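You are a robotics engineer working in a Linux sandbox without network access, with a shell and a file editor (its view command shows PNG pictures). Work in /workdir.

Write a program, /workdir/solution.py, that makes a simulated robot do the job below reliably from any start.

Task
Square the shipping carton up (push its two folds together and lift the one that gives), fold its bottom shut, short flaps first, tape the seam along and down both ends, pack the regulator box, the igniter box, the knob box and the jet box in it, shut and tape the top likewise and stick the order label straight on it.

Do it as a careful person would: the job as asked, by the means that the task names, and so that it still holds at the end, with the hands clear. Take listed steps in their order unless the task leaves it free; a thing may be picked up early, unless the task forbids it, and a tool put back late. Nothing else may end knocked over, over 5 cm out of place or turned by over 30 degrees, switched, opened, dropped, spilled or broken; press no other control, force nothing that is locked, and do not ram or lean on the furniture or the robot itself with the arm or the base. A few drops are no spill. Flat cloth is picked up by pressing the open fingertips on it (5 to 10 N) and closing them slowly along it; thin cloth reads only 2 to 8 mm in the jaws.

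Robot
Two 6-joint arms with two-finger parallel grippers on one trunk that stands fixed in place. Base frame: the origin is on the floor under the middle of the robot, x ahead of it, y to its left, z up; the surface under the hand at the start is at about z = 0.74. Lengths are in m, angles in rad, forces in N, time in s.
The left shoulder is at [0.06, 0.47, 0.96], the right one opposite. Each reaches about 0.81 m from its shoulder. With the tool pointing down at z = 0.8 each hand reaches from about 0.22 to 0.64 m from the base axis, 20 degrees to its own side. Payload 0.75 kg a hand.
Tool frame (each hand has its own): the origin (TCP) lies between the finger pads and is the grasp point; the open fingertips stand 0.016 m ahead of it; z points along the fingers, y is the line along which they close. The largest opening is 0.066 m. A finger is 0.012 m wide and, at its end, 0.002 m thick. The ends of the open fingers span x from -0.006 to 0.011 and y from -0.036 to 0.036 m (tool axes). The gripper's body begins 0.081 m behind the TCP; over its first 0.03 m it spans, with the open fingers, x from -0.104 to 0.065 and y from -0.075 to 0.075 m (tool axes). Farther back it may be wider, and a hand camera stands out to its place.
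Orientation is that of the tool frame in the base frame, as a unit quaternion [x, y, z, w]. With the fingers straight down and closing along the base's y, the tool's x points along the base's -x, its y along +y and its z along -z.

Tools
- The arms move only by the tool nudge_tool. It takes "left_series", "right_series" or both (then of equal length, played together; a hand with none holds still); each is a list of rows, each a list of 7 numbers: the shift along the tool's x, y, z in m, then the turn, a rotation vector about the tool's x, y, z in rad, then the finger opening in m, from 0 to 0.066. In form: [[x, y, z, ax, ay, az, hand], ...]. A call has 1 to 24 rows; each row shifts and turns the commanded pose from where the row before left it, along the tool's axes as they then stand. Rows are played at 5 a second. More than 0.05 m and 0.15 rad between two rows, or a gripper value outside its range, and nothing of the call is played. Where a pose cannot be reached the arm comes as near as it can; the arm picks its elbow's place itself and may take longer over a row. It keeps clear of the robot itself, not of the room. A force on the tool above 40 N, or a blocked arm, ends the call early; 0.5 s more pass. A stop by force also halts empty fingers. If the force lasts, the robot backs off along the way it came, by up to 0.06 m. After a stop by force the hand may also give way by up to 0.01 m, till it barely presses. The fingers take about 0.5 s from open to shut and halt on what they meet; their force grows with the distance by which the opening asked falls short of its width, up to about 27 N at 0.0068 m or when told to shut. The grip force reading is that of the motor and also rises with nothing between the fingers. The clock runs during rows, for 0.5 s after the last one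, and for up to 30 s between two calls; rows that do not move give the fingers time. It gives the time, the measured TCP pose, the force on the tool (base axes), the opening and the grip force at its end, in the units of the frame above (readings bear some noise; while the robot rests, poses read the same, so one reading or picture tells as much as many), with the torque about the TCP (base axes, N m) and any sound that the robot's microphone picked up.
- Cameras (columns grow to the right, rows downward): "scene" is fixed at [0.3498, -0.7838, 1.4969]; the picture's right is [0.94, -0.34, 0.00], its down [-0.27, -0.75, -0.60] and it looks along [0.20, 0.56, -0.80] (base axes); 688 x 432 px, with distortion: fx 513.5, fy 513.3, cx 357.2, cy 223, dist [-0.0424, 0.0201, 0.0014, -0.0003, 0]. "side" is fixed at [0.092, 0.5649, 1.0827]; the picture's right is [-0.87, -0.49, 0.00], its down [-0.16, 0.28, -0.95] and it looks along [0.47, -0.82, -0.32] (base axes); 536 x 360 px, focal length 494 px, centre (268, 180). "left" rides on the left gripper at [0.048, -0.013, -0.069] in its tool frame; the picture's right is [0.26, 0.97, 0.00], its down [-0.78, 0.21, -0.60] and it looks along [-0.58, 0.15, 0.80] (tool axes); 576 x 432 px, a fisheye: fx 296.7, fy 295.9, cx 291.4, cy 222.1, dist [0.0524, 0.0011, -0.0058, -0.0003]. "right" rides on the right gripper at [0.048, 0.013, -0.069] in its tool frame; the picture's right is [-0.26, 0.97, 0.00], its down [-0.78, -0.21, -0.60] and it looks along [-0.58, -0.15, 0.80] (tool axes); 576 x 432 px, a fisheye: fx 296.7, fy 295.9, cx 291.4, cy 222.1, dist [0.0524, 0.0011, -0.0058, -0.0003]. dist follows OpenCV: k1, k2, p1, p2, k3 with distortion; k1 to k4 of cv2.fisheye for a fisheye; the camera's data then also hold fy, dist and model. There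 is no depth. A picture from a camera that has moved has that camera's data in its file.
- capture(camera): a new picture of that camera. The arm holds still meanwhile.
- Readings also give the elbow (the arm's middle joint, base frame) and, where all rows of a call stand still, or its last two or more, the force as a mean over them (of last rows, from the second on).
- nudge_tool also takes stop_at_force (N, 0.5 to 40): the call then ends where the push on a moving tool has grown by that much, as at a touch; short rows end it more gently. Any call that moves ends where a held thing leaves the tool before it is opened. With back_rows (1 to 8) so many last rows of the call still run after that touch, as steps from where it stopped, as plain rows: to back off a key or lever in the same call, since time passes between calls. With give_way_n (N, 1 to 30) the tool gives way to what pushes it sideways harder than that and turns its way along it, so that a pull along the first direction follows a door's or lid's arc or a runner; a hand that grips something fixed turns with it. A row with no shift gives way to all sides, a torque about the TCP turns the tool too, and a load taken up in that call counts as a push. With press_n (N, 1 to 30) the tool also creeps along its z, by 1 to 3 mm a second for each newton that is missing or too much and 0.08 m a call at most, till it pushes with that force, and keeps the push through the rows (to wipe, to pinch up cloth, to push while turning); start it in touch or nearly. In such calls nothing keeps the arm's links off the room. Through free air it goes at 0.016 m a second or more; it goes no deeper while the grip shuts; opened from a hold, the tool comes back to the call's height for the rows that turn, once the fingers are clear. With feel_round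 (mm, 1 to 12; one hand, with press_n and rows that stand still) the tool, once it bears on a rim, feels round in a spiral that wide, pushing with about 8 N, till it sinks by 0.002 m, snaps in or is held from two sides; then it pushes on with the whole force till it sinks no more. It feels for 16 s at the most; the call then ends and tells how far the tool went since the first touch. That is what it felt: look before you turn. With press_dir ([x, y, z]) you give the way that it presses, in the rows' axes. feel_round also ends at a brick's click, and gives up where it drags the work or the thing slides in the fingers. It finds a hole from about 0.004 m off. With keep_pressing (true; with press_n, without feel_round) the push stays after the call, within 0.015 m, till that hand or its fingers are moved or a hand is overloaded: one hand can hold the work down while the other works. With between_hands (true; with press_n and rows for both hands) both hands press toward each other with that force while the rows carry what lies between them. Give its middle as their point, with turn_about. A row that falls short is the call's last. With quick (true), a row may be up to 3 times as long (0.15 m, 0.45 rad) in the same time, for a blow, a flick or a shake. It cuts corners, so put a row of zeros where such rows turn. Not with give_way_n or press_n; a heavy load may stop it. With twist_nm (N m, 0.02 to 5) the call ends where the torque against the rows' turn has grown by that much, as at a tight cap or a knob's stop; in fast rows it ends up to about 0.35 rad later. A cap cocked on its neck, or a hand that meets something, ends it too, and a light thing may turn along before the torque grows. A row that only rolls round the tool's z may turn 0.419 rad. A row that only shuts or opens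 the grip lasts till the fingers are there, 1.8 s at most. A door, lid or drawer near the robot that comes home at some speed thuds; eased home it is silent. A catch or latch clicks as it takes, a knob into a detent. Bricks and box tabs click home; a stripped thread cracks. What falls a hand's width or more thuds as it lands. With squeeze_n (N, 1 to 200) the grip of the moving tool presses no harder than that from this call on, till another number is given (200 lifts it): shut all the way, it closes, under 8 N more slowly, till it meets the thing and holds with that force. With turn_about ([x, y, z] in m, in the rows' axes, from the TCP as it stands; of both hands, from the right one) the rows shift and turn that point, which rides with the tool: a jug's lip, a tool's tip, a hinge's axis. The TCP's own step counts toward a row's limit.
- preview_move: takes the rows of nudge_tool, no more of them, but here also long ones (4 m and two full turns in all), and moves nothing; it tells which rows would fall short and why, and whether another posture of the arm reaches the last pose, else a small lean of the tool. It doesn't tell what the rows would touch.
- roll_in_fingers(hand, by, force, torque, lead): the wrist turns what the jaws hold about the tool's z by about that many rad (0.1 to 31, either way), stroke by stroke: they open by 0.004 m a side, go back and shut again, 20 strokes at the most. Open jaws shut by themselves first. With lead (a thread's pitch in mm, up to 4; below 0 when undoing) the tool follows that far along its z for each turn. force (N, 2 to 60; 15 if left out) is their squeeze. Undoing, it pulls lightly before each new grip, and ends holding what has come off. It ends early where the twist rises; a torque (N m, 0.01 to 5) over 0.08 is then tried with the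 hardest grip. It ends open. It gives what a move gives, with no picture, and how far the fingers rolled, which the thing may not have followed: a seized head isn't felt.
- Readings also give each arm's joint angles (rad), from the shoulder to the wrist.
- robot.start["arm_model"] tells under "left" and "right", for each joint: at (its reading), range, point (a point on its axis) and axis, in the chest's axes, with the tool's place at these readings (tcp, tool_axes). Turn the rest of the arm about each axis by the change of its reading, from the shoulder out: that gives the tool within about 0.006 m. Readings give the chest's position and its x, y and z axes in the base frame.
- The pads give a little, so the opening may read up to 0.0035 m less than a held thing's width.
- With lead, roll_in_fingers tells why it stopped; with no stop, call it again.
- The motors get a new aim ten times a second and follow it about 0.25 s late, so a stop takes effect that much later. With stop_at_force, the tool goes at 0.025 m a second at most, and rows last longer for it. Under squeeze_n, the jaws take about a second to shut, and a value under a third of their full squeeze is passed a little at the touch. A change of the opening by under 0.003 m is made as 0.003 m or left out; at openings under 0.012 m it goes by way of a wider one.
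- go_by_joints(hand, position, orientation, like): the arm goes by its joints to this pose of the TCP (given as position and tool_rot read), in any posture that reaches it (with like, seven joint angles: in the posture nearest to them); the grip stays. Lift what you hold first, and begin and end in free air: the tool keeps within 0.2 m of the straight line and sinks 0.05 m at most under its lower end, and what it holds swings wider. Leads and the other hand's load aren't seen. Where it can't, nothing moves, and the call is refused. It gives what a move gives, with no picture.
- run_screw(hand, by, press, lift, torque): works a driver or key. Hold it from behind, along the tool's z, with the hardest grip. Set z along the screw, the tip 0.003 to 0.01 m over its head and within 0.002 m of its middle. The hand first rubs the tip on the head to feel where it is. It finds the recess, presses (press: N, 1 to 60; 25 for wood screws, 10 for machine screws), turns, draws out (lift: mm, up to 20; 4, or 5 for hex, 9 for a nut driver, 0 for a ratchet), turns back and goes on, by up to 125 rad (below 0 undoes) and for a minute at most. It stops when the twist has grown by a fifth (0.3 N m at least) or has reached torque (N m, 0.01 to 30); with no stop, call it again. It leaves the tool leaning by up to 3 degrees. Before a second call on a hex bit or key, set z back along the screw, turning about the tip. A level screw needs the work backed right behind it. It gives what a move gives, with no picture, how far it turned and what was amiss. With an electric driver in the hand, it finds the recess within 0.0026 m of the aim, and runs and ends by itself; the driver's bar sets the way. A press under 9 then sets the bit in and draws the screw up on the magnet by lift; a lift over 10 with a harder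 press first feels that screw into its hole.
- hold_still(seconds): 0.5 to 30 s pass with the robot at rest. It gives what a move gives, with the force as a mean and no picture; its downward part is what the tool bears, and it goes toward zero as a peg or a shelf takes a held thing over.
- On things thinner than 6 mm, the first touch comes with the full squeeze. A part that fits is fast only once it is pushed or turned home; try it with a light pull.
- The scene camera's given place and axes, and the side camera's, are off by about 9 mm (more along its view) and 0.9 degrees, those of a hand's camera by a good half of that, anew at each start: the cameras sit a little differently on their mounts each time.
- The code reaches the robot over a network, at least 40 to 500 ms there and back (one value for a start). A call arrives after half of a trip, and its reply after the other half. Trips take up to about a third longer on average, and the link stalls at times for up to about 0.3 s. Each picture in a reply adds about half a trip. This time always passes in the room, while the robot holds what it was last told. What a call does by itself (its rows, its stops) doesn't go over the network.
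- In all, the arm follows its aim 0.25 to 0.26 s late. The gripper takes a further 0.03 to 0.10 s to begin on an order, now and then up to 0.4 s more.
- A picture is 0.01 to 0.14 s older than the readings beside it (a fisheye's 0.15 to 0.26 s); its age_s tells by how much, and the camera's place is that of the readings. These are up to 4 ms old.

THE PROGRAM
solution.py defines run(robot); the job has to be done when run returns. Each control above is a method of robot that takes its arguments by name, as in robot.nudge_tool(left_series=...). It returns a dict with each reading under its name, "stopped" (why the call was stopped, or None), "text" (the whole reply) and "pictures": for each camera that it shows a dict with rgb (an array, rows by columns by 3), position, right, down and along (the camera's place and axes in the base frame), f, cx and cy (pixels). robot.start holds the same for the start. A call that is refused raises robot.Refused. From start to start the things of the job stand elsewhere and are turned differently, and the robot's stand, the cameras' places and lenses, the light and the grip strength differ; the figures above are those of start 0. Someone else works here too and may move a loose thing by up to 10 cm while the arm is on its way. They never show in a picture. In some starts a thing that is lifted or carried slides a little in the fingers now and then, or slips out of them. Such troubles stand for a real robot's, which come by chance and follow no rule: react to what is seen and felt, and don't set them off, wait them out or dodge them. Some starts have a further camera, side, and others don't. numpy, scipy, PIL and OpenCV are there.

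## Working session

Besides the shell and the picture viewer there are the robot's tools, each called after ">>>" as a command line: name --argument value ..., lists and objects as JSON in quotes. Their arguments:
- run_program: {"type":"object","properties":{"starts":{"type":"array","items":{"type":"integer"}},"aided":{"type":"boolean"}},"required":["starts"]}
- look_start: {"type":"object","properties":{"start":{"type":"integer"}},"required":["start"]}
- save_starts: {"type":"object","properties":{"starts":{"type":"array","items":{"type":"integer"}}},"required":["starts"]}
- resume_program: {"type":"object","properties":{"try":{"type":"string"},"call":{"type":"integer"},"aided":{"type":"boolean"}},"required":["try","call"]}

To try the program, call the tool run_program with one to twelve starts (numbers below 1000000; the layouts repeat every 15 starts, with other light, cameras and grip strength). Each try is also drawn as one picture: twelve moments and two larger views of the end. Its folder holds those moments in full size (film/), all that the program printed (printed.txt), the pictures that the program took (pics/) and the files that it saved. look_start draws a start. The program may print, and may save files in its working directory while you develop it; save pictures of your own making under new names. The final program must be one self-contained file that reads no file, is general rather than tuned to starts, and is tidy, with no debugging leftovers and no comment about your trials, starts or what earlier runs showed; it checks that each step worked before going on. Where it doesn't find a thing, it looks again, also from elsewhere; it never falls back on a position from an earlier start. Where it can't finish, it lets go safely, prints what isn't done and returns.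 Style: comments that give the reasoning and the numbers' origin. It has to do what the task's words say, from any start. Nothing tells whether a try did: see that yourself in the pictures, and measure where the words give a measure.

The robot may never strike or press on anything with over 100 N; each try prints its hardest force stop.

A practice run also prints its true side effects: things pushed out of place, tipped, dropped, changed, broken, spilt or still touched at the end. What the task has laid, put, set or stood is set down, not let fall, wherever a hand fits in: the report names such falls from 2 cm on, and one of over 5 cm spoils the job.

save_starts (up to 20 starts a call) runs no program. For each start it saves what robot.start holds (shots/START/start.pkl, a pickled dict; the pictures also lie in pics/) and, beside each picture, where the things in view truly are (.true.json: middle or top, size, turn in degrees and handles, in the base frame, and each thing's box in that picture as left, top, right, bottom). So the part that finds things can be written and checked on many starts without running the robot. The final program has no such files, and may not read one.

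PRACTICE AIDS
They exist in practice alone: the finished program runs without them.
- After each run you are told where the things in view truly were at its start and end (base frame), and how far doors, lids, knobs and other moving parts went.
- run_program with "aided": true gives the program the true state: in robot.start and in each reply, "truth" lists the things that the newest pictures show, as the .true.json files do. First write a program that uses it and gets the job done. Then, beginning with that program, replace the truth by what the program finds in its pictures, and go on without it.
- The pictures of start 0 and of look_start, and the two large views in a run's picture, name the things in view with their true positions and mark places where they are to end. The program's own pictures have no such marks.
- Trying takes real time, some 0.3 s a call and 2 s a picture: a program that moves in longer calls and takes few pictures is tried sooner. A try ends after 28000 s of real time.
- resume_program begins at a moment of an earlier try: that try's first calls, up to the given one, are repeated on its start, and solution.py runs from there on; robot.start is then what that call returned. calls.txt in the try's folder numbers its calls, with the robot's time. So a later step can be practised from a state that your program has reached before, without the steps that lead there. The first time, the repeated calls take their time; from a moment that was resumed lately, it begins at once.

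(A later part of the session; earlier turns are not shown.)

```bash
cd /workdir; cat src/b_vision.py src/c_models.py
```

```text
# ------------------------------------------------------------------ vision
# Only the hand cameras are used: they can be put wherever the view is good.
# Each thing is a model of known size whose outline is fitted to colour edges.

def soft(x):
    return 1 / (1 + np.exp(-np.clip(x, -30, 30)))


def tones(rgb):
    """Log ratios R/G and G/B, which shade leaves alone, and the log brightness."""
    c = np.log(rgb + 4)
    return np.stack([c[..., 0] - c[..., 1], c[..., 1] - c[..., 2], c.max(-1)], -1)


def sample(image, pixels):
    """Interpolated values at any array of pixel places; zero outside the picture."""
    flat = pixels.reshape(-1, 2).astype(np.float32)
    sheet = np.resize(flat, (len(flat) // 1000 + 1, 1000, 2))
    values = cv2.remap(image, sheet, None, cv2.INTER_LINEAR).reshape(-1, *image.shape[2:])
    return values[:len(flat)].reshape(*pixels.shape[:-1], *image.shape[2:])


def grid(xs, ys, z):
    return np.stack(np.broadcast_arrays(np.asarray(xs)[:, None], np.asarray(ys)[None, :], z), -1)


# Colours as log ratios (R/G, G/B) less those of the table top, which takes out the
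# light and the camera's cast, each with the distance it may stray off that hue.
COLOURS = {"card": (0.18, 0.16, 0.07), "tape": (0.40, 0.50, 0.10), "paper": (-0.05, -0.18, 0.07),
           "blue": (-0.22, -0.50, 0.12), "red": (0.65, 0.07, 0.13), "green": (-0.36, 0.09, 0.12),
           "yellow": (0.12, 0.58, 0.10)}


class Shot:
    """A picture from a hand's fisheye camera, with the joint angles it was taken at."""

    def __init__(self, arm, picture):
        self.arm, self.q = arm, arm.q.copy()
        self.focal = np.array([picture["f"], picture["fy"]])
        self.centre = np.array([picture["cx"], picture["cy"]])
        self.dist = picture["dist"]
        U, _, V = np.linalg.svd(np.column_stack([picture[k] for k in ("right", "down", "along")]))
        p, R = forward(arm.side, self.q)
        self.mount = R.T @ (picture["position"] - p), R.T @ U @ V
        self.slack = np.zeros(3)
        self.rgb = cv2.GaussianBlur(picture["rgb"].astype(np.float32), (0, 0), 0.8)
        tone = tones(cv2.GaussianBlur(self.rgb, (0, 0), 0.8))
        self.tone = tone - self.table_tone(tone).astype(np.float32)
        # The robot is nearly black: less than 0.4 of the table's brightness.
        self.lit = soft((self.tone[..., 2] + 0.9) / 0.08)
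        self.maps = {}

    def table_tone(self, tone):
        """Tone of the table top, the brightest yellowish surface in the working area."""
        seen = sample(tone, self.pixels(grid(np.arange(0.31, 0.62, 0.005), np.arange(-0.6, 0.25, 0.005), TABLE)))
        seen = seen[seen[..., 2] > 3.5]
        known = self.arm.table_tone
        if known is not None:
            seen = seen[np.linalg.norm(seen[:, :2] - known[:2], axis=1) < 0.1]
            if len(seen) < 300:
                return np.append(known[:2], np.percentile(tone[..., 2], 95))
        if not len(seen):
            raise Trouble("the table is not in view")
        green = seen[:, 2] - np.maximum(seen[:, 0], 0)
        found = np.median(seen[green >= np.percentile(green, 85 if known is None else 50)], axis=0)
        if known is None:
            self.arm.table_tone = found
        return found

    def camera(self):
        """True place and axes of the camera, by the arm's calibration."""
        p, R = forward(self.arm.side, self.q + self.arm.offset)
        error = self.arm.mount_error
        return p + R @ (self.mount[0] + error[3:]), rot(self.slack) @ R @ rot(error[:3]) @ self.mount[1]

    def bent(self, angle):
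        k, a = self.dist, np.minimum(angle**2, 2.2)
        return angle * (1 + a * (k[0] + a * (k[1] + a * (k[2] + a * k[3]))))

    def pixels(self, points):
        p, R = self.camera()
        v = (points - p) @ R
        r = np.hypot(v[..., 0], v[..., 1]) + 1e-12
        return v[..., :2] * (self.bent(np.arctan2(r, v[..., 2])) / r)[..., None] * self.focal + self.centre

    def rays(self, pixels):
        m = (pixels - self.centre) / self.focal
        r = np.linalg.norm(m, axis=-1, keepdims=True) + 1e-12
        angles = np.linspace(0, 1.6, 200)
        a = np.interp(r, self.bent(angles), angles)
        return np.concatenate([m / r * np.sin(a), np.cos(a)], -1) @ self.camera()[1].T

    def colour(self, name):
        """For each pixel, how surely (0 to 1) it has this colour."""
        if name not in self.maps:
            a, b, bright = np.moveaxis(self.tone, -1, 0)
            if name == "table":
                like = soft((0.07 - np.hypot(a, b)) / 0.012) * soft((bright + 0.7) / 0.08)
            else:
                ca, cb, stray = COLOURS[name]
                size = np.hypot(ca, cb)
                along, off = (a * ca + b * cb) / size**2, np.abs(a * cb - b * ca) / size
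                floor = -0.45 if name == "paper" else -1.3
                like = (soft((along - 0.5) / 0.1) * soft((stray * (1 + 0.5 * np.maximum(along, 0)) - off) / 0.015)
                        * soft((bright - floor) / 0.08))
            self.maps[name] = like.astype(np.float32)
        return self.maps[name]

    def share(self, name, points):
        """Of those points that the robot does not hide: the share with this colour, and their count."""
        pixels = self.pixels(points)
        seen = sample(self.lit, pixels) > 0.5
        return (sample(self.colour(name), pixels)[seen] > 0.5).mean() if seen.any() else 0.0, seen.sum()

    def outline(self, thing, pose=None):
        """Which of a thing's edge points lie on its outline here, their pixels and outward normals."""
        rim = self.pixels(thing.rim(pose))
        mask = np.zeros(self.lit.shape, np.uint8)
        for face in np.round(np.clip(rim, -2000, 2000) * 8).astype(np.int32):
            cv2.fillPoly(mask, [face.reshape(-1, 2)], 255, shift=3)
        along = np.gradient(rim, axis=2)
        normal = (along / (np.linalg.norm(along, axis=-1, keepdims=True) + 1e-9))[..., ::-1] * [1, -1]
        ahead, behind = sample(mask, rim + 2 * normal) > 127, sample(mask, rim - 2 * normal) > 127
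        good = (ahead != behind) & (rim > 4).all(-1) & (rim < np.array(mask.shape[::-1]) - 5).all(-1)
        good[:, :, [0, -1]] = False
        index, rim = np.flatnonzero(good), rim.reshape(-1, 2)
        index = index[np.unique(np.round(rim[index] / 4), axis=0, return_index=True)[1]]
        return index, rim[index], np.where(ahead[..., None], -normal, normal).reshape(-1, 2)[index]

    def straddle(self, thing, width, pose=None):
        """Points (2, n, 3) that lie 'width' inside and outside a thing's outline; 60 pairs at the most."""
        index, pixels, normals = self.outline(thing, pose)
        thin = slice(None, None, len(index) // 60 + 1)
        points = thing.rim(pose).reshape(-1, 3)[index[thin]]
        out = self.rays(pixels[thin] + normals[thin]) - self.rays(pixels[thin])
        out *= width / np.linalg.norm(out, axis=1, keepdims=True)
        return np.array([points - out, points + out])

    def contrast(self, thing, pairs):
        """For sets of such points: the share of pairs with the thing's colour inside and another outside."""
        if pairs.shape[2] < 8:
            return np.zeros(len(pairs))
        pixels, own = self.pixels(pairs), self.colour(thing.colour)
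        other = (1 - own) * (1 if thing.colour == "paper" else self.lit)
        return (sample(own, pixels[:, 0]) * sample(other, pixels[:, 1])).sum(1) / max(pairs.shape[2], 30)

    def edges(self, thing, pixels, normals, reach):
        """Along each normal: the offset in pixels at which the thing's colour ends, and how clearly."""
        steps, rows = np.arange(-reach - 5, reach + 6), np.arange(len(pixels))
        line = pixels[:, None] + normals[:, None] * steps[:, None]
        own, rgb = sample(self.colour(thing.colour), line), sample(self.rgb, line)

        def mean(values, first, last):
            return np.mean([values[:, 5 + d:6 + d + 2 * reach] for d in range(first, last + 1)], axis=0)

        jump = mean(rgb, -3, -2) - mean(rgb, 2, 3)
        size = np.linalg.norm(jump, axis=-1)
        score = mean(own, -4, -2) * (1 - mean(own, 2, 5)) * size / (size + 10) * (1 - 0.3 * (steps[5:-5] / reach)**2)
        if thing.colour != "paper":  # An edge against black is a finger, except on the black label feeder.
            score *= mean(sample(self.lit, line), 3, 5)
        best = score.argmax(1)
        profile = np.einsum("nkc,nc->nk", rgb[rows[:, None], best[:, None] + np.arange(1, 10)], jump[rows, best])
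        slope = np.maximum(-np.diff(profile), 0)**3 + 1e-9
        return steps[5 + best] + slope @ (np.arange(8) - 3.5) / slope.sum(1), score[rows, best]


class Thing:
    """A model made of flat faces. Its pose is x, y, a heading in degrees and any further shape values."""

    def __init__(self, name, colour, shape, pose, z=TABLE, detail=12, bulk=np.zeros((0, 4, 3))):
        self.name, self.colour, self.shape, self.z, self.detail = name, colour, shape, z, detail
        self.pose, self.bulk = np.array(pose, float), bulk   # bulk: parts of other colours

    @property
    def centre(self):
        return level(self.pose, self.z)

    @property
    def axes(self):
        return turn(Z, self.pose[2])

    def faces(self, pose=None):
        pose = self.pose if pose is None else pose
        return self.shape(*pose[3:]) @ turn(Z, pose[2]).T + level(pose, self.z)

    def solid(self):
        return np.concatenate([self.faces(), self.bulk @ self.axes.T + self.centre])

    def rim(self, pose=None):
        faces, s = self.faces(pose), np.linspace(0, 1, self.detail)[:, None]
        return faces[:, :, None] * (1 - s) + np.roll(faces, -1, 1)[:, :, None] * s


def seek(shots, thing, span, swing, step):
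    """Try poses within 'span' and 'swing' of the present one and keep the one with the best contrast."""
    radius = np.linalg.norm(thing.shape(*thing.pose[3:])[..., :2], axis=-1).max()
    shifts = np.arange(-round(span / step), round(span / step) + 1) * step
    shifts = grid(shifts, shifts, 0).reshape(-1, 1, 1, 3)
    best, start = (0, thing.pose), thing.pose
    for angle in np.linspace(-swing, swing, 2 * int(np.ceil(np.radians(swing) * radius / step)) + 1):
        pose = start + np.eye(len(start))[2] * angle
        score = sum(shot.contrast(thing, shot.straddle(thing, 0.8 * step, pose) + shifts) for shot in shots)
        if score.max() > best[0]:
            best = score.max(), pose + np.pad(shifts[score.argmax(), 0, 0, :2], (0, len(pose) - 2))
    thing.pose = best[1]
    return best[0]


def align(shot, things):
    """Turn a camera whose arm is not yet calibrated (it may be 7 degrees off) onto the known things."""
    place, axes = shot.camera()
    tilts = np.radians(np.arange(-7, 7.1))
    turns = np.array(list(product(tilts, tilts, tilts[1::2]))) @ axes.T
    matrices = Rotation.from_rotvec(turns).as_matrix()[:, None]
    score = sum(shot.contrast(t, place + (shot.straddle(t, 0.016 * np.linalg.norm(t.centre - place)) - place) @ matrices)
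                for t in things)
    if np.max(score) > 0.3:
        shot.slack[:] = turns[score.argmax()]
    return np.max(score) > 0.3


def adjust(pairs, unknowns, reaches=(8, 4, 3)):
    """Move the unknowns until each thing's outline lies on the edges in its shots.

    pairs: (shot, thing). unknowns: (array to change in place, its likely value, its spread).
    Returns for each pair the count of points that fit and the count that the robot does not hide."""
    slots = [(array, i, np.broadcast_to(likely, array.shape)[i], np.broadcast_to(spread, array.shape)[i])
             for array, likely, spread in unknowns for i in range(len(array))]
    for reach in reaches:
        rows, misfit, tally = [np.eye(len(slots))], [[(a[i] - likely) / spread for a, i, likely, spread in slots]], []
        for shot, thing in pairs:
            index, pixels, normals = shot.outline(thing)
            if len(index) < 8:
                tally.append((0, 0))
                continue
            offset, clear = shot.edges(thing, pixels, normals, reach)
            fits = (clear > 0.2) & (np.abs(offset) < 2)
            tally.append((fits.sum(), (fits | (sample(shot.lit, pixels - 3 * normals) > 0.5)).sum()))
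            # Errors of neighbouring points go together, so each counts as good to 3 pixels only.
            weight = np.sqrt(clear * (clear > 0.2) / (1 + (3 * offset / reach)**2)) / 3
            slopes = np.zeros((len(index), len(slots)))
            for j, (array, i, _, spread) in enumerate(slots):
                if any(array is a for a in (thing.pose, shot.slack, shot.arm.offset, shot.arm.mount_error)):
                    array[i] += 1e-3 * spread
                    slopes[:, j] = ((shot.pixels(thing.rim().reshape(-1, 3)[index]) - pixels) * normals).sum(1) / 1e-3
                    array[i] -= 1e-3 * spread
            rows.append(slopes * weight[:, None])
            misfit.append(-offset * weight)
        change = np.linalg.lstsq(np.vstack(rows), -np.concatenate(misfit), rcond=None)[0]
        for (array, i, _, spread), d in zip(slots, change):
            array[i] += d * spread
    return np.array(tally)


def loose(thing):
    """A thing's pose as an unknown for adjust(), hardly tied to its present value."""
    return thing.pose, thing.pose.copy(), [0.03, 0.03, 15, 4, 6, 6, 6, 6][:len(thing.pose)]


def refine(shots, thing, reaches=(8, 4, 3)):
    """Fit a thing's pose. Returns the share of its visible outline that fits, and how many points do."""
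    fits, shown = adjust([(shot, thing) for shot in shots], [loose(thing)], reaches).sum(0)
    return fits / max(shown, 1), fits


def find(shots, thing, zone, swing):
    """Look for a thing anywhere in a zone (x from, to, y from, to): where its colour is densest,
    the outline is tried. Returns what refine() gives for the best place."""
    faces = thing.shape(*thing.pose[3:])
    low, high = faces.min((0, 1)), faces.max((0, 1))
    size, middle, start = (high - low)[:2].min(), (low + high) / 2, thing.pose.copy()
    points = grid(np.arange(*zone[:2], 0.005), np.arange(*zone[2:], 0.005), thing.z + middle[2])
    votes = sum(sample(shot.colour(thing.colour), shot.pixels(points)) for shot in shots)
    votes = cv2.GaussianBlur(votes, (0, 0), 0.35 * size / 0.005, borderType=cv2.BORDER_CONSTANT)
    best = (0, 0), start
    for _ in range(3):
        peak = points.reshape(-1, 3)[votes.argmax()]
        if votes.max() < 0.08 or best[0][0] > 0.7:
            break
        votes[np.linalg.norm(points - peak, axis=-1) < 0.6 * size] = 0
        thing.pose = np.append((peak - turn(Z, start[2]) @ middle)[:2], start[2:])
        step = np.clip(size / 16, 0.004, 0.012)
        seek(shots, thing, 5 * step, swing, step)
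        best = max(best, (refine(shots, thing, (12, 8, 4, 3) if step > 0.006 else (6, 4, 3)), thing.pose.copy()), key=lambda b: b[0][0] * b[0][1])
    thing.pose = best[1]
    return best[0]


def calibrate(shots, things, slack):
    """Fit the arms' joint offsets, their cameras' mounts and the things' poses to all shots at once.

    The spreads are the robot's stated errors. Each shot may turn by 'slack' (rad) on its own account."""
    arms = list(dict.fromkeys(shot.arm for shot in shots))
    unknowns = ([(arm.offset, 0, np.radians([0.7, 0.5, 0.5, 2.5, 2.5, 2.5])) for arm in arms]
                + [(arm.mount_error, 0, [0.008] * 3 + [0.0035] * 3) for arm in arms]
                + [(shot.slack, 0, slack) for shot in shots if slack] + [loose(thing) for thing in things])
    return adjust(list(product(shots, things)), unknowns, (10, 6) if slack > 0.005 else (5, 3)).reshape(len(shots), -1, 2)


# ------------------------------------------------------- the things' shapes
# Half sizes of the carton: 0.24 x 0.17 inside, of 3.5 mm card. The long flaps hinge
# one thickness further out than the short ones, so that they close over them.

HALF_LONG, HALF_SHORT, CARD, FLAP = 0.12, 0.085, 0.0035, 0.085
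HINGE_LONG, HINGE_SHORT = 0.0505, 0.047   # from the middle of the walls


def sleeve(angle, lower, upper):
    """Faces of the carton's tube, whose short walls stand at 'angle' to the long ones.

    x runs along the long walls and z along the tube; the origin is its middle. 'lower' and 'upper'
    give how far the flaps at each end are folded inward, for the walls at -y, +x, +y and -x."""
    w = heading(angle) * HALF_SHORT
    corners = [X * HALF_LONG * i + w * j for i, j in ((-1, -1), (1, -1), (1, 1), (-1, 1))]
    faces = []
    for k in range(4):
        a, b = corners[k], corners[(k + 1) % 4]
        along, hinge = unit(b - a), (HINGE_LONG, HINGE_SHORT)[k % 2]
        out = -left_of(along)
        for skin in (0, CARD):
            faces.append([p + out * skin + Z * hinge * s for p, s in ((a, -1), (b, -1), (b, 1), (a, 1))])
            for s, fold in ((-1, lower[k]), (1, upper[k])):
                root = out * skin * cos(fold) + Z * s * (hinge + skin * sin(fold))
                tip = root + (Z * s * cos(fold) - out * sin(fold)) * FLAP
                c, d = a + along * 0.002, b - along * 0.002
                faces.append([c + root, d + root, d + tip, c + tip])
    return np.array(faces)


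def lying(angle):
    """The tube on a long wall; the origin lies under the middle of that wall."""
    faces = sleeve(angle, [0] * 4, [0] * 4) + heading(angle) * HALF_SHORT + Y * CARD
    return faces[..., [0, 2, 1]]


def flat_carton(pose=(0, 0, -90)):
    """The carton as it comes: the folded tube gapes by 2 degrees. Its heading points to the right."""
    faces = lying(2)
    return Thing("carton", "card", lambda: faces, pose, detail=24)


class Carton(Thing):
    """The squared carton: upright on its shut bottom, or bottom up on the edges of its top flaps.
    After place and heading, its pose holds the walls' angle and the folds of the four upper flaps.

    t runs along the seam toward the robot's left, v across it, away from the robot."""

    def __init__(self, upright, place, course, angle=90, flaps=(0, 0, 0, 0)):
        self.upright = upright
        super().__init__("carton", "card", self.sides, [*place[:2], course, angle, *flaps],
                         TABLE + HINGE_LONG + (0.002 if upright else FLAP), detail=20)

    def sides(self, angle, *upper):
        return sleeve(angle, [90 * self.upright] * 4, upper)

    @property
    def t(self):
        return heading(self.pose[2])

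    @property
    def v(self):
        return -left_of(self.t)

    def at(self, along=0.0, across=0.0, up=0.0):
        """A point measured from the middle of the shut upper face."""
        return (self.centre + self.t * along - heading(self.pose[2] + self.pose[3]) * across
                + Z * (HINGE_LONG + 0.0025 + up))


BOXES = {"regulator box": ("blue", (0.090, 0.055, 0.038)), "igniter box": ("red", (0.085, 0.045, 0.030)),
         "knob box": ("green", (0.052, 0.052, 0.038)), "jet box": ("yellow", (0.050, 0.040, 0.026))}


class Box(Thing):
    """One of the boxes to pack. Its heading is that of its longer side."""

    def __init__(self, name):
        colour, self.size = BOXES[name]
        self.symmetry = 90 if self.size[0] == self.size[1] else 180
        super().__init__(name, colour, self.sides, [0, 0, 0])

    def sides(self):
        return cuboid(np.multiply(self.size, (-0.5, -0.5, 0)), np.multiply(self.size, (0.5, 0.5, 1)))


LABEL_HALF, LABEL_Z = np.array([0.057, 0.038]), 0.815


def label_shape():
    return np.array([[[i * LABEL_HALF[0], j * LABEL_HALF[1], 0] for i, j in ((-1, -1), (1, -1), (1, 1), (-1, 1))]])


# The label lies on a black feeder and sticks out of its front by 24 mm.
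FEEDER = cuboid((-0.033, -0.06, TABLE - LABEL_Z), (0.085, 0.06, 0))

# The tape gun lying on its side; x runs from the handle to the head. Only the red parts,
# the handle and the face of the roll's hub, are fitted.
GUN_HALF, HUB = 0.029, np.array([0.035, 0.011, 0.025])
ROLLER = np.array([0.1415, -0.0505, 0])   # the pressing roller, 12 mm in radius
GUN_RED = np.concatenate([cuboid((-0.152, -0.026, -0.015), (-0.028, -0.006, 0.014)),
                          [[HUB] + [HUB + heading(a + 22.5 * k) * 0.038 for k in range(3)] for a in range(0, 360, 45)]])
GUN_BULK = np.concatenate([cuboid((-0.019, -0.043, -GUN_HALF), (0.089, 0.065, GUN_HALF)),
                           cuboid((0.08, -0.063, -GUN_HALF), (0.154, -0.01, GUN_HALF))])

# What is always there: the table, the robot's base plate, and the instruction board
# (an A3 sheet that leans back by 30 degrees), taken as near as the carton leaves room for.
ROOM = np.array([[[0.2, -1, TABLE], [1, -1, TABLE], [1, 1, TABLE], [0.2, 1, TABLE]],
                 [[-0.3, -0.7, 0.83], [0.15, -0.7, 0.83], [0.15, 0.7, 0.83], [-0.3, 0.7, 0.83]],
                 [[0.64, -0.5, TABLE], [0.64, 0.0, TABLE], [0.79, 0.0, 1.0], [0.79, -0.5, 1.0]]])
```

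```bash
cd /workdir; cat src/e_survey.py src/f_erect.py
```

```text
# ------------------------------------------------------- finding the things

# Places of the camera, what it looks at and the hand's roll. They cover the table and
# differ much in the wrist's three angles, whose offsets could not be told apart otherwise.
VIEWS = {"right": [((0.36, -0.30, 1.18), (0.46, -0.24), -70), ((0.44, -0.50, 1.15), (0.53, -0.55), 0),
                   ((0.50, -0.60, 1.06), (0.47, -0.40), -110), ((0.28, -0.55, 1.04), (0.50, -0.42), 40),
                   ((0.48, -0.34, 1.10), (0.45, -0.26), 110), ((0.36, -0.10, 1.08), (0.45, -0.25), 160),
                   ((0.38, -0.12, 1.08), (0.45, 0.04), 0)],
         "left": [((0.36, 0.20, 1.16), (0.47, 0.13), 40), ((0.50, 0.34, 1.06), (0.46, 0.12), 100),
                  ((0.28, 0.32, 1.04), (0.47, 0.13), -30), ((0.48, 0.20, 1.10), (0.45, 0.10), -110),
                  ((0.34, 0.04, 1.08), (0.45, 0.12), -160), ((0.35, 0.04, 1.10), (0.45, -0.16), 20),
                  ((0.48, 0.12, 1.05), (0.45, -0.10), 70)]}
BOX_ZONE = (0.24, 0.72, -0.2, 0.45)


def wanted():
    """The things of the job, each with the zone to search and how far its heading may differ."""
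    return [(flat_carton(), (0.25, 0.8, -0.6, 0.1), 40),
            *[(Box(name), BOX_ZONE, 90) for name in BOXES],
            (Thing("label", "paper", label_shape, [0, 0, 0], LABEL_Z, bulk=FEEDER), (0.42, 0.78, -0.08, 0.42), 40),
            (Thing("tape gun", "red", lambda: GUN_RED, [0, 0, 15], TABLE + GUN_HALF, bulk=GUN_BULK), (0.3, 0.8, -0.85, -0.3), 60)]


def convincing(fit):
    """Labels on the boxes and shadows spoil up to a third of a true outline."""
    return fit[0] > 0.6 and fit[1] > 25


def survey(rig):
    """Look over the table with both hands, find the things and calibrate the arms on them."""
    shots, missing = [], wanted()
    rig.rest(rig.left)
    for shift in (np.zeros(3), np.array([0.04, 0.06, 0.04]), np.array([0, -0.08, 0.04])):
        for arm in (rig.right, rig.left):
            for eye, target, roll in VIEWS[arm.side]:
                shot, known = rig.view(arm, eye + shift, level(target + shift[:2], TABLE), roll), list(rig.things.values())
                if known and align(shot, known):
                    shots.append(shot)
                    calibrate(shots, known, 0.01)
                for entry in list(missing):
                    if convincing(find([shot], *entry)):
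                        rig.things[entry[0].name] = entry[0]
                        missing.remove(entry)
                if rig.things and not known:
                    shots.append(shot)
            rig.rest(arm)
        if not rig.things:
            continue
        for slack in (0.01, 0.003, 0.001):
            calibrate(shots, list(rig.things.values()), slack)
        for shot in shots:
            shot.slack[:] = 0
        tally = calibrate(shots, list(rig.things.values()), 0)
        log("survey", [np.degrees(a.offset).round(1) for a in rig.arms], (tally[..., 0].sum(1) / np.maximum(tally[..., 1].sum(1), 1)).round(1), tally.sum(0).tolist())  #D
        # What fits badly in most shots was mistaken, or has been moved meanwhile.
        for thing, (fits, shown) in zip(list(rig.things.values()), tally.sum(0)):
            if fits < 0.5 * shown:
                missing += [entry for entry in wanted() if entry[0].name == rig.things.pop(thing.name, thing).name]
        for entry in list(missing):
            if convincing(find(shots[-14:], *entry)):
                rig.things[entry[0].name] = entry[0]
                missing.remove(entry)
        if not missing:
            rig.front, rig.edge = table_edges(shots)
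            log('edges', rig.front, rig.edge)  #D
            return
    raise Trouble("not found: " + ", ".join(entry[0].name for entry in missing))


def table_edges(shots):
    """Where the table's colour ends toward the robot and toward the neighbouring bench."""
    def end(points):
        seen = sum(sample(shot.lit, shot.pixels(points)) for shot in shots)
        table = sum(sample(shot.colour("table"), shot.pixels(points)) for shot in shots)
        return points[0, np.cumsum(np.percentile(table / (seen + 0.1), 80, axis=0) - 0.4).argmax()]
    return (end(grid(np.arange(0.34, 0.18, -0.004), np.arange(-0.5, 0.22, 0.01), TABLE).swapaxes(0, 1))[0],
            end(grid(np.arange(0.32, 0.7, 0.01), np.arange(0.2, 0.55, 0.004), TABLE))[1])


def locate(shots, thing):
    """Bring a thing's pose up to date. It may have been moved by 10 cm. False if it is not seen."""
    start = thing.pose.copy()
    best = refine(shots, thing, (12, 8, 4, 3)), thing.pose.copy()
    if best[0][0] < 0.8:
        thing.pose = start.copy()
        x, y = start[:2] + thing.faces().mean((0, 1))[:2] - thing.centre[:2]
        fit = find(shots, thing, (x - 0.14, x + 0.14, y - 0.14, y + 0.14), 90 if isinstance(thing, Box) else 40)
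        best = max(best, (fit, thing.pose), key=lambda b: b[0][0] * b[0][1])
    thing.pose = best[1] if convincing(best[0]) else start
    log("   locate", thing.name, np.round(best[0], 2), thing.pose, "moved", (thing.pose - start)[:3] * [1000, 1000, 1])  #D
    return convincing(best[0])


def sight(rig, arm, thing):
    """Look at a thing from above, and from other sides if it is not seen from there."""
    middle, shots = thing.faces().mean((0, 1)), []
    for back, aside, height, roll in ((0.07, 0, 0.3, 0), (0.05, 0.1, 0.36, 90), (0.1, -0.12, 0.34, -90), (0, 0, 0.4, 170)):
        toward = unit(level(SHOULDER[arm.side] - middle))
        shots.append(rig.view(arm, middle + toward * back + left_of(toward) * aside + Z * height, middle, roll))
        if locate(shots[-1:], thing) or len(shots) > 1 and locate(shots, thing):
            return shots[-1]
    raise Trouble(f"the {thing.name} is not to be seen")


def examine(rig, carton, angles=None):
    """Look at the opened carton from both sides and bring its pose up to date. 'angles' are guesses of its walls' angle."""
    middle = carton.faces().mean((0, 1))
    shots = [rig.view(arm, middle + [-0.1, 0.24 * arm.sign, 0.27], middle) for arm in rig.arms]
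    start = carton.pose.copy()
    for angle in angles or start[3:4]:
        carton.pose = start.copy()
        carton.pose[3] = angle
        if locate(shots, carton):
            rig.state("truth")  #D
            return shots
    raise Trouble("the carton is not as it should be")


# ------------------------------------------------------ erecting the carton
# The joints give by about 1 mm for each newton, so a hand presses by aiming beyond what it touches.

PIVOT = np.array([0.405, -0.12, 0])   # where the carton is stood up and turned: clear of the feeder
COURSE = 140                          # the seam's heading at which both arms reach all round


def stop_pose(place, lean, tilt, gap):
    """The left hand as a stop behind the left fold. Its lower fingertip stands on the table,
    the upper one keeps the fold from riding up. 'lean' brings the wrist toward the robot."""
    u = heading(place[2])
    R = frame((left_of(u) * sin(lean) - Z * cos(lean)) * cos(tilt) + u * sin(tilt), -u)
    return tipped(level(place, TABLE - 0.003) - u * (HALF_LONG + 0.004) - left_of(u) * 0.02, R, gap + 0.002, -u)


def lifter_pose(place, angle, squeeze):
    """The right fingertips against the right fold, which swings up about the end of the lower wall."""
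    u = heading(place[2])
    fold = level(place, TABLE - 0.004) + u * HALF_LONG + (u * cos(angle) + Z * sin(angle)) * 2 * HALF_SHORT
    return tipped(fold - u * squeeze - left_of(u) * 0.02, frame(-Z * cos(5) - u * sin(5), -u))


def raising_ways(place, angle):
    """Ways to take the lying tube by its upper near flap and swing it onto its far end, as options for choose()."""
    u = heading(place[2])
    v, w, origin = left_of(u), u * cos(angle) + Z * sin(angle), level(place, TABLE + 0.002)
    middle, grip = origin + w * 0.084, origin + w * 0.168 - v * 0.118
    corners = np.array([origin + v * 0.136, origin - v * 0.136, origin + v * 0.136 + w * 0.168]) - middle
    for pitch, yaw in product((22, 32), (25, 35, 15, 45, 55)):
        R, poses = frame(v * cos(yaw) - u * sin(yaw), Z, u), []
        for tip in range(0, 91, 10):
            M = turn(-u, tip)
            centre = level(middle + (PIVOT - middle) * tip / 90, TABLE - (corners @ M[2]).min() + 0.03 * sin(2 * tip))
            poses.append((centre + M @ (grip - middle) + Z * 0.002 * cos(2 * tip), turn(-u, max(pitch, tip)) @ R))
        poses = [offset(poses[0], Z * 0.08, 0.05), offset(poses[0], back=0.05)] + poses
        # With its wrist much nearer to the shoulder, the arm would meet itself.
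        if np.linalg.norm(offset(poses[1], back=HAND)[0] - SHOULDER["right"]) > 0.15:
            yield pitch / 50 + abs(yaw - 25) / 100, poses, poses


def squaring_lean(rig, place):
    """The left hand's lean for squaring the carton at a place, or None if the hands cannot work there."""
    others = np.concatenate([ROOM[1:], rig.things["label"].solid(), rig.things["tape gun"].solid()])
    rim = np.pad(flat_carton(place).rim()[..., ::4, :].reshape(-1, 3), ((0, 0), (0, 1)))
    lift = [lifter_pose(place, 2, -0.015)] + [lifter_pose(place, a, 0) for a in (30, 60, 90, 118)]
    for lean in (0, -12, 12):
        stop = [stop_pose(place, lean, 30, OPEN), stop_pose(place, lean, 52, 0)]
        balls = np.vstack([hand_balls(stop[0], OPEN), hand_balls(stop[1], 0), hand_balls(lift[0], 0), rim])
        if (place[0] > rig.front + 0.06 and clearance(balls, others) > 0.008
                and rig.left.reaches(through([offset(stop[0], Z * 0.06)] + stop, 0.05, 0.15)) and rig.right.postures(lift)
                and any(rig.right.postures(through(way, 0.05, 0.2)) for _, way, _ in raising_ways(place, 45))):
            return lean
    return None


def squaring_place(rig):
    """Where the carton lies, if it can be squared there; else the nearest place that leaves room for a miss."""
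    now = rig.things["carton"].pose
    places = np.array(list(product(np.arange(0.37, 0.5, 0.015), np.arange(-0.25, 0, 0.015), (now[2], -76, -84, -92))))
    misses = np.vstack([np.zeros(3), np.diag([0.008, 0.008, 2]), -np.diag([0.008, 0.008, 2])])
    if squaring_lean(rig, now) is not None:
        return now
    for place in sorted(places, key=lambda p: np.linalg.norm((p - now) * [1, 1, 0.003])):
        if all(squaring_lean(rig, place + miss) is not None for miss in misses):
            return place
    raise Trouble("there is no room to square the carton")


def drag(rig, carton, point, goal):
    """Slide and turn the carton to a goal under the right hand's open fingertips, pressed on it at a point."""
    arm, options, M = rig.right, [], turn(Z, goal[2] - carton.pose[2])
    for lean, course in product((0, 15, 30), range(0, 360, 45)):
        start = tipped(point - Z * 0.012, frame(heading(course) * sin(lean) - Z * cos(lean), heading(course + 90)))
        end = level(goal) + M @ (start[0] - level(carton.pose)), M @ start[1]
        poses = [offset(start, Z * 0.06), start, end, offset(end, Z * 0.06)]
        options.append((lean / 30, poses, poses))
    poses = rig.approach(arm, options, OPEN)
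    rig.follow({arm: through(poses, 0.008, 0.03)}, [arm])
    carton.pose[:3] = goal


def square_up(rig):
    """Push the folds together and lift the right one, which gives, well past the square: card springs back."""
    left, right = rig.arms
    carton = rig.things["carton"]
    for _ in range(4):
        sight(rig, right, carton)
        lean = squaring_lean(rig, carton.pose)
        log("squaring at", carton.pose, lean)  #D
        if lean is not None:
            break
        drag(rig, carton, carton.faces().mean((0, 1)), squaring_place(rig))
    else:
        raise Trouble("the carton cannot be slid within reach")
    place, u = carton.pose, carton.axes[:, 0]
    starts = {left: offset(stop_pose(place, lean, 30, OPEN), -u * 0.016), right: lifter_pose(place, 2, -0.015)}
    for arm, gap in ((left, OPEN), (right, 0)):
        rig.approach(arm, [(0, [offset(starts[arm], Z * 0.06), starts[arm]], None)], gap)
    rig.go({arm: offset(pose, Z * 0.014) for arm, pose in starts.items()}, exact=True)
    rig.go(starts, 0.004, touching=rig.arms)
    rig.go({left: stop_pose(place, lean, 30, OPEN), right: lifter_pose(place, 2, 0)}, 0.004, touching=rig.arms)
    rig.go({right: lifter_pose(place, 2, 0.026)}, 0.004, touching=[right])
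    # The arc starts from where the fold has really come to. The fingers lift it by friction,
    # with 22 N at first; once it has begun to give, a light push does.
    slack = u * ((right.pose[0] - lifter_pose(place, 2, 0)[0]) @ u)
    log("slack", slack @ u)  #D

    def swing(angles, squeeze):
        rig.follow({right: [offset(lifter_pose(place, a, squeeze(a)), slack) for a in angles]}, [right])
        rig.state(angles[-1])  #D

    swing(range(3, 25), lambda a: np.interp(a, (8, 24), (0.028, 0.012)))
    for gap, tilt in zip(np.linspace(0.055, 0, 6), np.linspace(33, 52, 6)):   # The stop makes way for the rising wall.
        left.grip = gap
        rig.go({left: stop_pose(place, lean, tilt, gap)}, 0.003, touching=[left])
    swing(range(26, 119, 2), lambda a: 0.008)
    rig.call("hold_still", seconds=3)
    swing(range(116, 40, -3), lambda a: -0.004)
    rig.shift({right: u * 0.04 + Z * 0.08, left: Z * 0.1 - u * 0.08})
    rig.things["carton"] = Thing("carton", "card", lying, [*place, 48], detail=20)


def stand_up(rig):
    """Stand the tube on its far end. Its bottom flaps, which lay toward the robot, then point up."""
    arm, carton = rig.right, rig.things["carton"]
    examine(rig, carton, (48, 38, 58, 28, 68))
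    poses = rig.approach(arm, raising_ways(carton.pose, carton.pose[3]), 0.05)
    rig.go({arm: poses[1]}, exact=True)
    rig.go({arm: poses[2]}, 0.01, exact=True)
    rig.jaws({arm: 0.015})
    arm.grip, arm.load = 0, []
    rig.follow({arm: through(poses[2:], 0.012, 0.05)}, [arm])
    rig.state()  #D
    rig.release(arm, 0.03)
    rig.go({arm: offset(arm.aim, back=0.07)})
    rig.things["carton"] = Carton(False, PIVOT, carton.pose[2] + 180, 80)
    examine(rig, rig.things["carton"], (80, 70, 90, 60))


def station(rig):
    """Where the carton is worked on: as far to the left as the feeder allows, for the sake of the
    left arm's reach, and with the seam's near end over the table, since the tape gun presses there."""
    x = max(0.39, rig.front + 0.105)
    for y in np.arange(-0.035 + (x - 0.39) / 2, -0.1, -0.004):
        rim = Carton(False, (x, y), COURSE).rim().reshape(-1, 3)
        if clearance(np.pad(rim, ((0, 0), (0, 1))), rig.things["label"].solid()) > 0.012:
            break
    return np.array([x, y, 0])


def carry(rig):
    """Take the carton by its near long flap, turn it and set it down at the station."""
    arm, carton, goal, options = rig.right, rig.things["carton"], station(rig), []
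    for lean, side in product((0, 15, 30, 45), (1, -1)):
        grip = carton.at(0, -0.087, 0.059), frame(carton.t * sin(lean) - Z * cos(lean), carton.v * side)
        poses = [offset(grip, Z * 0.02, 0.06), grip]
        for centre, course, up in ((carton.pose, carton.pose[2], 0.015), (PIVOT, COURSE, 0.015),
                                   (goal, COURSE, 0.015), (goal, COURSE, -0.002)):
            M = turn(Z, course - carton.pose[2])
            poses.append((level(centre, up) + M @ (grip[0] - level(carton.pose)), M @ grip[1]))
        options.append((lean / 100, poses, poses))
    poses = rig.approach(arm, options, 0.05)
    rig.go({arm: poses[1]}, 0.01, exact=True)
    rig.grasp(arm, "carton", 0.001, 0.006)
    rig.follow({arm: through(poses[1:-1], 0.01, 0.06)})
    rig.go({arm: poses[-1]}, 0.005, touching=[arm])
    rig.release(arm, 0.04)
    rig.go({arm: offset(arm.aim, Z * 0.02, 0.06)})
    carton.pose[:3] = *goal[:2], COURSE
    examine(rig, carton, (carton.pose[3], 80, 70))


def turn_over(rig):
    """Clamp two opposite upright edges in the open jaws and roll the carton over about that diagonal."""
    carton = rig.things["carton"]
    corner, inward = carton.t * 0.124 + carton.v * 0.089, -unit(carton.t + carton.v)
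    start, middle, end = level(carton.pose, 0.835), np.array([0.41, -0.06, 0.965]), level(PIVOT, 0.832)
    # Middle of the grip, roll, the hands' pitch and how far they stand off; they press 11 mm beyond the edges.
    keys = [(start + Z * 0.1, 0, 25, 0.06), (start, 0, 25, 0.03), (start, 0, 25, -0.011), (start + Z * 0.02, 0, 25, -0.011),
            (middle, 0, 0, -0.011), (middle, 90, 0, -0.011), (middle, 180, 0, -0.011), (end + Z * 0.04, 180, -25, -0.011),
            (end, 180, -25, -0.011), (end, 180, -25, 0.03), (end + Z * 0.09, 180, -25, 0.07)]
    counts = 5, 8, 5, 10, 15, 15, 12, 8, 4, 4

    def pose(arm, way, centre, roll, pitch, off):
        M, n = turn(unit(corner), roll * way), inward * arm.sign
        R = M @ frame(n * cos(pitch) - Z * sin(pitch), left_of(n), -Z)
        # A square edge sinks half the opening deep between the fingers.
        return tipped(centre + M @ (corner * arm.sign + n * (OPEN / 2 - off)), R)

    for way in (-1, 1):
        legs = {arm: [[pose(arm, way, *[x + (y - x) * s for x, y in zip(a, b)]) for s in np.linspace(0, 1, count + 1)]
                      for a, b, count in zip(keys, keys[1:], counts)] for arm in rig.arms}
        if all(arm.postures(sum(legs[arm], [])) for arm in rig.arms):
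            break
    for arm in rig.arms:
        rig.approach(arm, [(0, sum(legs[arm], []), None)], OPEN)
    rig.go({arm: legs[arm][0][-1] for arm in rig.arms}, exact=True)
    for i in range(1, len(counts)):
        rig.follow({arm: legs[arm][i][1:] for arm in rig.arms}, rig.arms if i < 9 else ())
        rig.state(i)  #D
    rig.things["carton"] = Carton(True, end, bearing(turn(unit(corner), 180) @ carton.t))
    examine(rig, rig.things["carton"])
```

```bash
cd /workdir; cat src/g_flaps.py src/h_tape.py src/j_label.py src/y_run.py
```

```text
# ------------------------------------------------------------ folding flaps
# A flap bent to an angle comes back to about 0.7 of it less 19 degrees. The empty carton slides
# at a touch, so opposite flaps are always folded together, the left hand taking those at +t and +v.

def short_flap_pose(carton, arm, angle, radius, roll, across=0.0):
    """The hand with its outer fingertip behind its short flap, 'radius' from the hinge."""
    out = carton.t * arm.sign
    point = carton.at(0.119 * arm.sign, across * arm.sign, -0.005) + (Z * cos(angle) - out * sin(angle)) * radius
    return arm.eased(tipped(point, frame(-out * sin(roll) - Z * cos(roll), out, carton.v), arm.grip, out))


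def long_flap_axes(carton, arm, roll, lean):
    """The hands lean apart along the seam, and by 'roll' away from it."""
    out, side = carton.v * arm.sign, carton.t * arm.sign
    return frame(-out * sin(roll) - (Z * cos(lean) + side * sin(lean)) * cos(roll), out, -side)


def long_flap_pose(carton, arm, angle, radius=0.066, roll=10, lean=35):
    """The hand with its outer fingertip behind its long flap."""
    out = carton.v * arm.sign
    point = carton.at(0.03 * arm.sign, 0.087 * arm.sign, -0.002) + (Z * cos(angle) - out * sin(angle)) * radius
    return arm.eased(tipped(point, long_flap_axes(carton, arm, roll, lean), arm.grip, out))


def sweep(rig, arms, pose, first, last):
    """Lead hands through pose(arm, angle) from one angle to another."""
    angles = np.linspace(first, last, int(abs(last - first) / 4) + 2)
    rig.follow({arm: [pose(arm, angle) for angle in angles] for arm in arms}, arms)
    rig.state(last)  #D


def hover(rig, arms, pose, angles, gap):
    """Bring hands down to the first of their poses, in postures that reach them all."""
    for arm in arms:
        arm.grip = gap
        poses = [pose(arm, angle) for angle in angles]
        rig.approach(arm, [(0, [arm.eased(offset(poses[0], Z * 0.06))] + poses, None)], gap)
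    rig.go({arm: pose(arm, angles[0]) for arm in arms}, exact=True)


def fold_short_flaps(rig):
    """Fold both short flaps in. Going down between the long flaps they square the tube;
    where it is askew, they are pushed nearer to its sharp corners, which helps."""
    carton = rig.things["carton"]
    last = {rig.left: 120, rig.right: 100 if carton.upright else 120}   # The goods lie under the right one.

    def pose(arm, angle):
        angle = min(angle, last[arm])
        return short_flap_pose(carton, arm, angle, np.interp(angle, (90, 120), (0.066, 0.04)),
                               np.interp(angle, (80, 125), (30, 15)), (carton.pose[3] - 90) * 0.001)

    hover(rig, rig.arms, pose, range(-12, 121, 11), 0.04)
    sweep(rig, rig.arms, pose, -10, 50)
    sweep(rig, rig.arms, pose, 50, 120)
    sweep(rig, rig.arms, pose, 120, 45)
    rig.go({arm: arm.eased(offset(arm.aim, Z * 0.05)) for arm in rig.arms})
    carton.pose[[3, 5, 7]] = 90, 0.7 * last[rig.left] - 19, 0.7 * last[rig.right] - 19


def crease_short_flaps(rig, arms):
    """Pinch short flaps back against the inside of their walls. They then stay down by themselves."""
    carton = rig.things["carton"]

    def pose(arm, depth):
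        out = carton.t * arm.sign
        point = carton.at(0.132 * arm.sign, -0.015, -0.005 - depth)
        return arm.eased(tipped(point, frame(-out * sin(5) - Z * cos(5), out, carton.v), arm.grip, out))

    hover(rig, arms, pose, (-0.045, 0.035), 0.064)
    for gap, depth in ((0.064, 0.035), (0.045, 0.035), (0.03, 0.035), (0.02, 0.035), (0.014, 0.035), (0.064, 0.035), (0.064, -0.09)):
        for arm in arms:
            arm.grip = gap
        rig.go({arm: pose(arm, depth) for arm in arms}, 0.002 if gap < 0.064 else 0.006, arms)
        rig.state(gap)  #D
    carton.pose[[6 - arm.sign for arm in arms]] = 87


def splay_long_flaps(rig):
    """Bend the long flaps outward, to make room for the hand that packs."""
    carton = rig.things["carton"]

    def pose(arm, angle):
        return long_flap_pose(carton, arm, angle, 0.062, 0, 25)

    hover(rig, rig.arms, pose, range(14, -60, -12), 0)
    sweep(rig, rig.arms, pose, 14, -58)
    sweep(rig, rig.arms, pose, -58, -5)
    rig.shift({arm: Z * 0.08 for arm in rig.arms})
    carton.pose[[4, 6]] = -22


def fold_long_flaps(rig):
    """Fold the long flaps over the short ones, and leave the left hand holding both down."""
    carton, (left, right) = rig.things["carton"], rig.arms

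    def pose(arm, angle):
        return long_flap_pose(carton, arm, angle, np.interp(angle, (40, 90), (0.066, 0.053)))

    def holding_down(arm, up):
        return arm.eased(tipped(carton.at(-0.072, -0.045, up), long_flap_axes(carton, arm, 0, 45)))

    if carton.upright:
        # The right short flap cannot be creased over the goods. So the right hand holds it down on them until
        # the first long flap lies on it. Either hand's push keeps the carton from sliding under the other's.
        hover(rig, [right], holding_down, (0.06, -0.04), 0)
        rig.go({right: holding_down(right, -0.04)}, 0.006, [right])
        rig.state()  #D
        for arm in rig.arms:
            hover(rig, [arm], pose, range(-36, 99, 11), 0)
            sweep(rig, [arm], pose, -32, 98)
            if arm is left:
                rig.go({right: offset(right.aim, Z * 0.06, 0.06)}, 0.01)
                carton.pose[[4, 7]] = 90
    else:
        hover(rig, rig.arms, pose, range(-12, 99, 11), 0.04)
        sweep(rig, rig.arms, pose, -8, 40)
        sweep(rig, rig.arms, pose, 40, 98)
    for left.grip, roll in ((0.02, 10), (0.04, 10), (OPEN, 10), (OPEN, 0))[2 * (not carton.upright):]:
        rig.go({left: long_flap_pose(carton, left, 98, 0.053, roll)}, 0.004, [left])
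    rig.go({right: offset(right.aim, Z * 0.03, 0.08)})
    rig.go({left: tipped(carton.at(-0.02, 0.004, -0.016), long_flap_axes(carton, left, 0, 38))}, 0.008, [left])
    rig.state()  #D
    carton.pose[4:] = 90
# ------------------------------------------------------------------- taping
# The right hand takes the gun's handle close to the head, at a slant that keeps the hand off the roll.

GUN_GRIP = np.array([-0.04, -0.016, -0.004]), frame([sin(22), 0, -cos(22)], -Y)
SWING_SPOT = np.array([0.43, -0.52, 0])   # where the hand turns the gun round, clear of the carton


def roller_pose(carton, along, up, lean):
    """The hand's pose with the gun's roller at a place on the seam, the gun hanging head down and leaning forward."""
    a, b = -Z * cos(lean) - carton.t * sin(lean), Z * sin(lean) - carton.t * cos(lean)
    G = np.column_stack([a, b, np.cross(a, b)])
    return carton.at(along, 0, up) + G @ (GUN_GRIP[0] - ROLLER), G @ GUN_GRIP[1]


def gun_way(gun, carton):
    """From the gun at rest to the gun hanging ready. It is stood on its head (193 mm from the grip) before
    it is lifted: held level, it would twist in the fingers."""
    def raised(place, pitch, course, up):
        return level(place, TABLE + 0.193 * sin(pitch) + 0.025 * cos(pitch) + up), turn(Z, course) @ turn(Y, pitch) @ GUN_GRIP[1]

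    start, last = gun.centre + gun.axes @ GUN_GRIP[0], carton.pose[2] + 90
    return ([raised(start + (SWING_SPOT - start) * s, 50 * s, gun.pose[2] + (30 - gun.pose[2]) * s, 0.008 * (s > 0))
             for s in np.linspace(0, 1, 11)],
            [raised(SWING_SPOT, np.interp(course, (110, last), (50, 90)), course, np.interp(course, (30, 50), (0.008, 0.06)))
             for course in np.linspace(30, last, 16)])


def fetch_gun(rig):
    arm, gun, carton = rig.right, rig.things["tape gun"], rig.things["carton"]
    sight(rig, arm, gun)
    lift, swing = gun_way(gun, carton)
    rig.approach(arm, [(0, [offset(lift[0], Z * 0.12)] + lift + swing + [roller_pose(carton, -0.17, -0.03, -30)], None)], 0.05)
    locate([rig.look(arm)], gun)
    lift, swing = gun_way(gun, carton)
    rig.go({arm: offset(lift[0], Z * 0.05)}, exact=True)
    rig.go({arm: lift[0]}, 0.01, exact=True)
    rig.grasp(arm, gun.name, 0.015, 0.036)
    rig.follow({arm: through(lift, 0.012, 0.06)}, [arm])
    rig.follow({arm: through(swing, 0.02, 0.1)})


def stow_gun(rig):
    arm = rig.right
    lift, swing = gun_way(rig.things["tape gun"], rig.things["carton"])
    rig.shift({arm: Z * 0.12 - rig.things["carton"].v * 0.05})
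    rig.go({arm: (level(swing[-1][0], arm.aim[0][2]), swing[-1][1])}, 0.03)
    rig.follow({arm: through([arm.aim] + swing[::-1], 0.02, 0.1)})
    rig.follow({arm: through(lift[::-1], 0.012, 0.06)}, [arm])
    rig.release(arm, 0.05)
    rig.go({arm: offset(arm.aim, Z * 0.08, 0.05)})


def run_tape(rig):
    """One stroke: up the far end wall, along the seam and down the near end wall, where the blade cuts.
    The left hand holds the flaps until the tape does, and then keeps the carton from sliding."""
    carton, (left, right) = rig.things["carton"], rig.arms

    def roll(*keys, step=0.006):
        rig.follow({right: through([right.aim] + [roller_pose(carton, *key) for key in keys], step, 0.05)}, [right])
        rig.state(keys[-1])  #D

    def steady(across, up):
        away = carton.t * cos(63) + carton.v * sin(63)
        return tipped(carton.at(0, across, up), frame(-Z - away, left_of(away), Z))

    rig.go({right: roller_pose(carton, -0.19, -0.03, -30)})
    rig.go({right: roller_pose(carton, -0.16, -0.066, -30)}, exact=True)
    rig.shift({left: -Z * 0.012}, touching=[left])
    # The roller (12 mm in radius) is aimed 32 mm into the end walls and about 20 mm into the top.
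    roll((-0.145, -0.06, -24), (-0.104, -0.05, -24))
    rig.robot.capture(camera='side')  #D
    roll((-0.104, -0.008, -24))
    rig.robot.capture(camera='side')  #D
    roll((-0.108, 0.01, -22), (-0.112, 0.03, -14))
    roll((-0.11, -0.006, -8))
    roll((-0.07, -0.007, 0))
    rig.robot.capture(camera='side')  #D
    rig.shift({left: Z * 0.065})
    left.grip = 0
    rig.go({left: steady(0.062, 0.02)}, exact=True)
    rig.go({left: steady(0.062, -0.026)}, 0.006, [left])
    roll((0.02, -0.009, 15), (0.11, -0.014, 48))
    rig.go({left: steady(0.012, -0.028)}, 0.01, [left])
    roll((0.134, -0.012, 50), (0.141, -0.01, 52))
    roll((0.112, -0.006, 52), step=0.003)
    roll((0.112, -0.05, 52))
    roll((0.14, -0.057, 45), (0.15, -0.057, 20), (0.16, -0.057, 8))
    roll((0.24, -0.057, 8))
    rig.shift({left: Z * 0.1 + carton.v * 0.05})


def tape_seam(rig):
    locate([rig.view(rig.right, rig.things["carton"].at(-0.24, -0.1, 0.24), rig.things["carton"].centre)], rig.things["carton"])
    fetch_gun(rig)
    rig.save("gun")  #D
    run_tape(rig)
    rig.rest(rig.left)
    stow_gun(rig)
    examine(rig, rig.things["carton"])


# ---------------------------------------------------------------- the label

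def label_pose(point, course, pitch, side):
    """The left fingertips at a point, one over the other, pointing along a heading and down by 'pitch'."""
    return tipped(point, frame(heading(course) * cos(pitch) - Z * sin(pitch), Z * side))


def stick_label(rig):
    """Pinch the end that sticks out of the feeder, and lay the label beside the seam, parallel to it."""
    carton, label, (left, right) = rig.things["carton"], rig.things["label"], rig.arms
    sight(rig, left, label)
    target, u = carton.at(0, 0.044), -carton.t

    def taking(slant, side):
        a = label.axes[:, 0]
        end = label_pose(label.centre - a * (LABEL_HALF[0] - 0.016) - Z * 0.002, label.pose[2] + slant, 15, side)
        return [offset(end, Z * 0.08, 0.06), offset(end, -Z * 0.007, 0.05), end, offset(end, Z * 0.03 - a * 0.03), offset(end, Z * 0.13 - a * 0.06)]

    def laying(slant, side):
        # The label droops by 30 degrees, so its far end lands first; the hand then draws it out flat.
        return [label_pose(target - u * back + Z * up, bearing(u) + slant, 22, side)
                for up, back in ((0.11, 0.026), (0.05, 0.026), (0.025, 0.036), (0.008, 0.04))]

    def dab(along, across, up):
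        return tipped(target + u * along + carton.v * across + Z * up, frame(-Z + carton.v * 0.5 - u * 0.15, u - carton.v * 0.6))

    options = []
    for slant, side in product((0, -15, 15, -30, -45, -60), (1, -1)):
        room = min(clearance(hand_balls(pose, 0.03)[:len(BODY)], rig.faces(label)) for pose in taking(slant, side))
        options.append((abs(slant) / 100 + 100 * max(0, 0.015 - room), taking(slant, side) + laying(slant, side), (slant, side)))
    rig.approach(right, [(0, [dab(0.06, -0.05, 0.14), dab(0.04, 0, 0), dab(-0.05, 0, 0)], None)], 0)
    how = rig.approach(left, options, 0.03)
    log("label", how)  #D
    way = taking(*how)
    rig.go({left: way[1]}, exact=True)
    rig.go({left: way[2]}, 0.008, exact=True)
    rig.jaws({left: 0})
    rig.follow({left: through(way[2:], 0.006)})
    way = laying(*how)
    rig.go({left: way[0]}, exact=True)
    rig.go({left: way[1]}, 0.01, exact=True)
    rig.follow({left: through(way[1:], 0.005)}, [left])
    rig.go({right: dab(0.04, 0, 0.03)}, exact=True)
    rig.go({right: dab(0.04, 0, -0.015)}, 0.005, [right])
    rig.jaws({left: 0.008})
    away = -heading(bearing(u) + how[0])
    rig.follow({left: through([left.aim] + [offset(left.aim, away * far + Z * up) for far, up in ((0.02, 0), (0.06, 0.01), (0.12, 0.08))], 0.005)})
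    for along, across in product((0.04, 0, -0.042), (-0.022, 0.022)):
        rig.follow({right: through([right.aim, offset(right.aim, Z * 0.03), dab(along, across, 0.015), dab(along, across, -0.015)], 0.008)}, [right])
    rig.shift({right: Z * 0.1})
    rig.state()  #D
    rig.rest(*rig.arms)


# ------------------------------------------------------------------ the job

def shut_bottom(rig):
    fold_short_flaps(rig)
    crease_short_flaps(rig, rig.arms)
    examine(rig, rig.things["carton"])


def open_top(rig):
    splay_long_flaps(rig)
    examine(rig, rig.things["carton"])


def shut_top(rig):
    fold_short_flaps(rig)
    crease_short_flaps(rig, [rig.left])
    examine(rig, rig.things["carton"])


STEPS = [survey, make_room, square_up, stand_up, carry, shut_bottom, fold_long_flaps, tape_seam, turn_over, carry,
         open_top, pack, shut_top, fold_long_flaps, tape_seam, stick_label]


def run(robot):
    rig = Rig(robot)
    first = rig.resume()  #D
    for i, step in enumerate(STEPS):
        if not first <= i <= LAST: continue  #D
        log("STEP", i, step.__name__)  #D
        try:
            step(rig)
        except Trouble as trouble:
            print(f"Not done from '{step.__name__}' on: {trouble}")
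            log("TROUBLE", trouble)  #D
            return
        rig.save(i)  #D
RESUME, LAST = None, 99  #D
```

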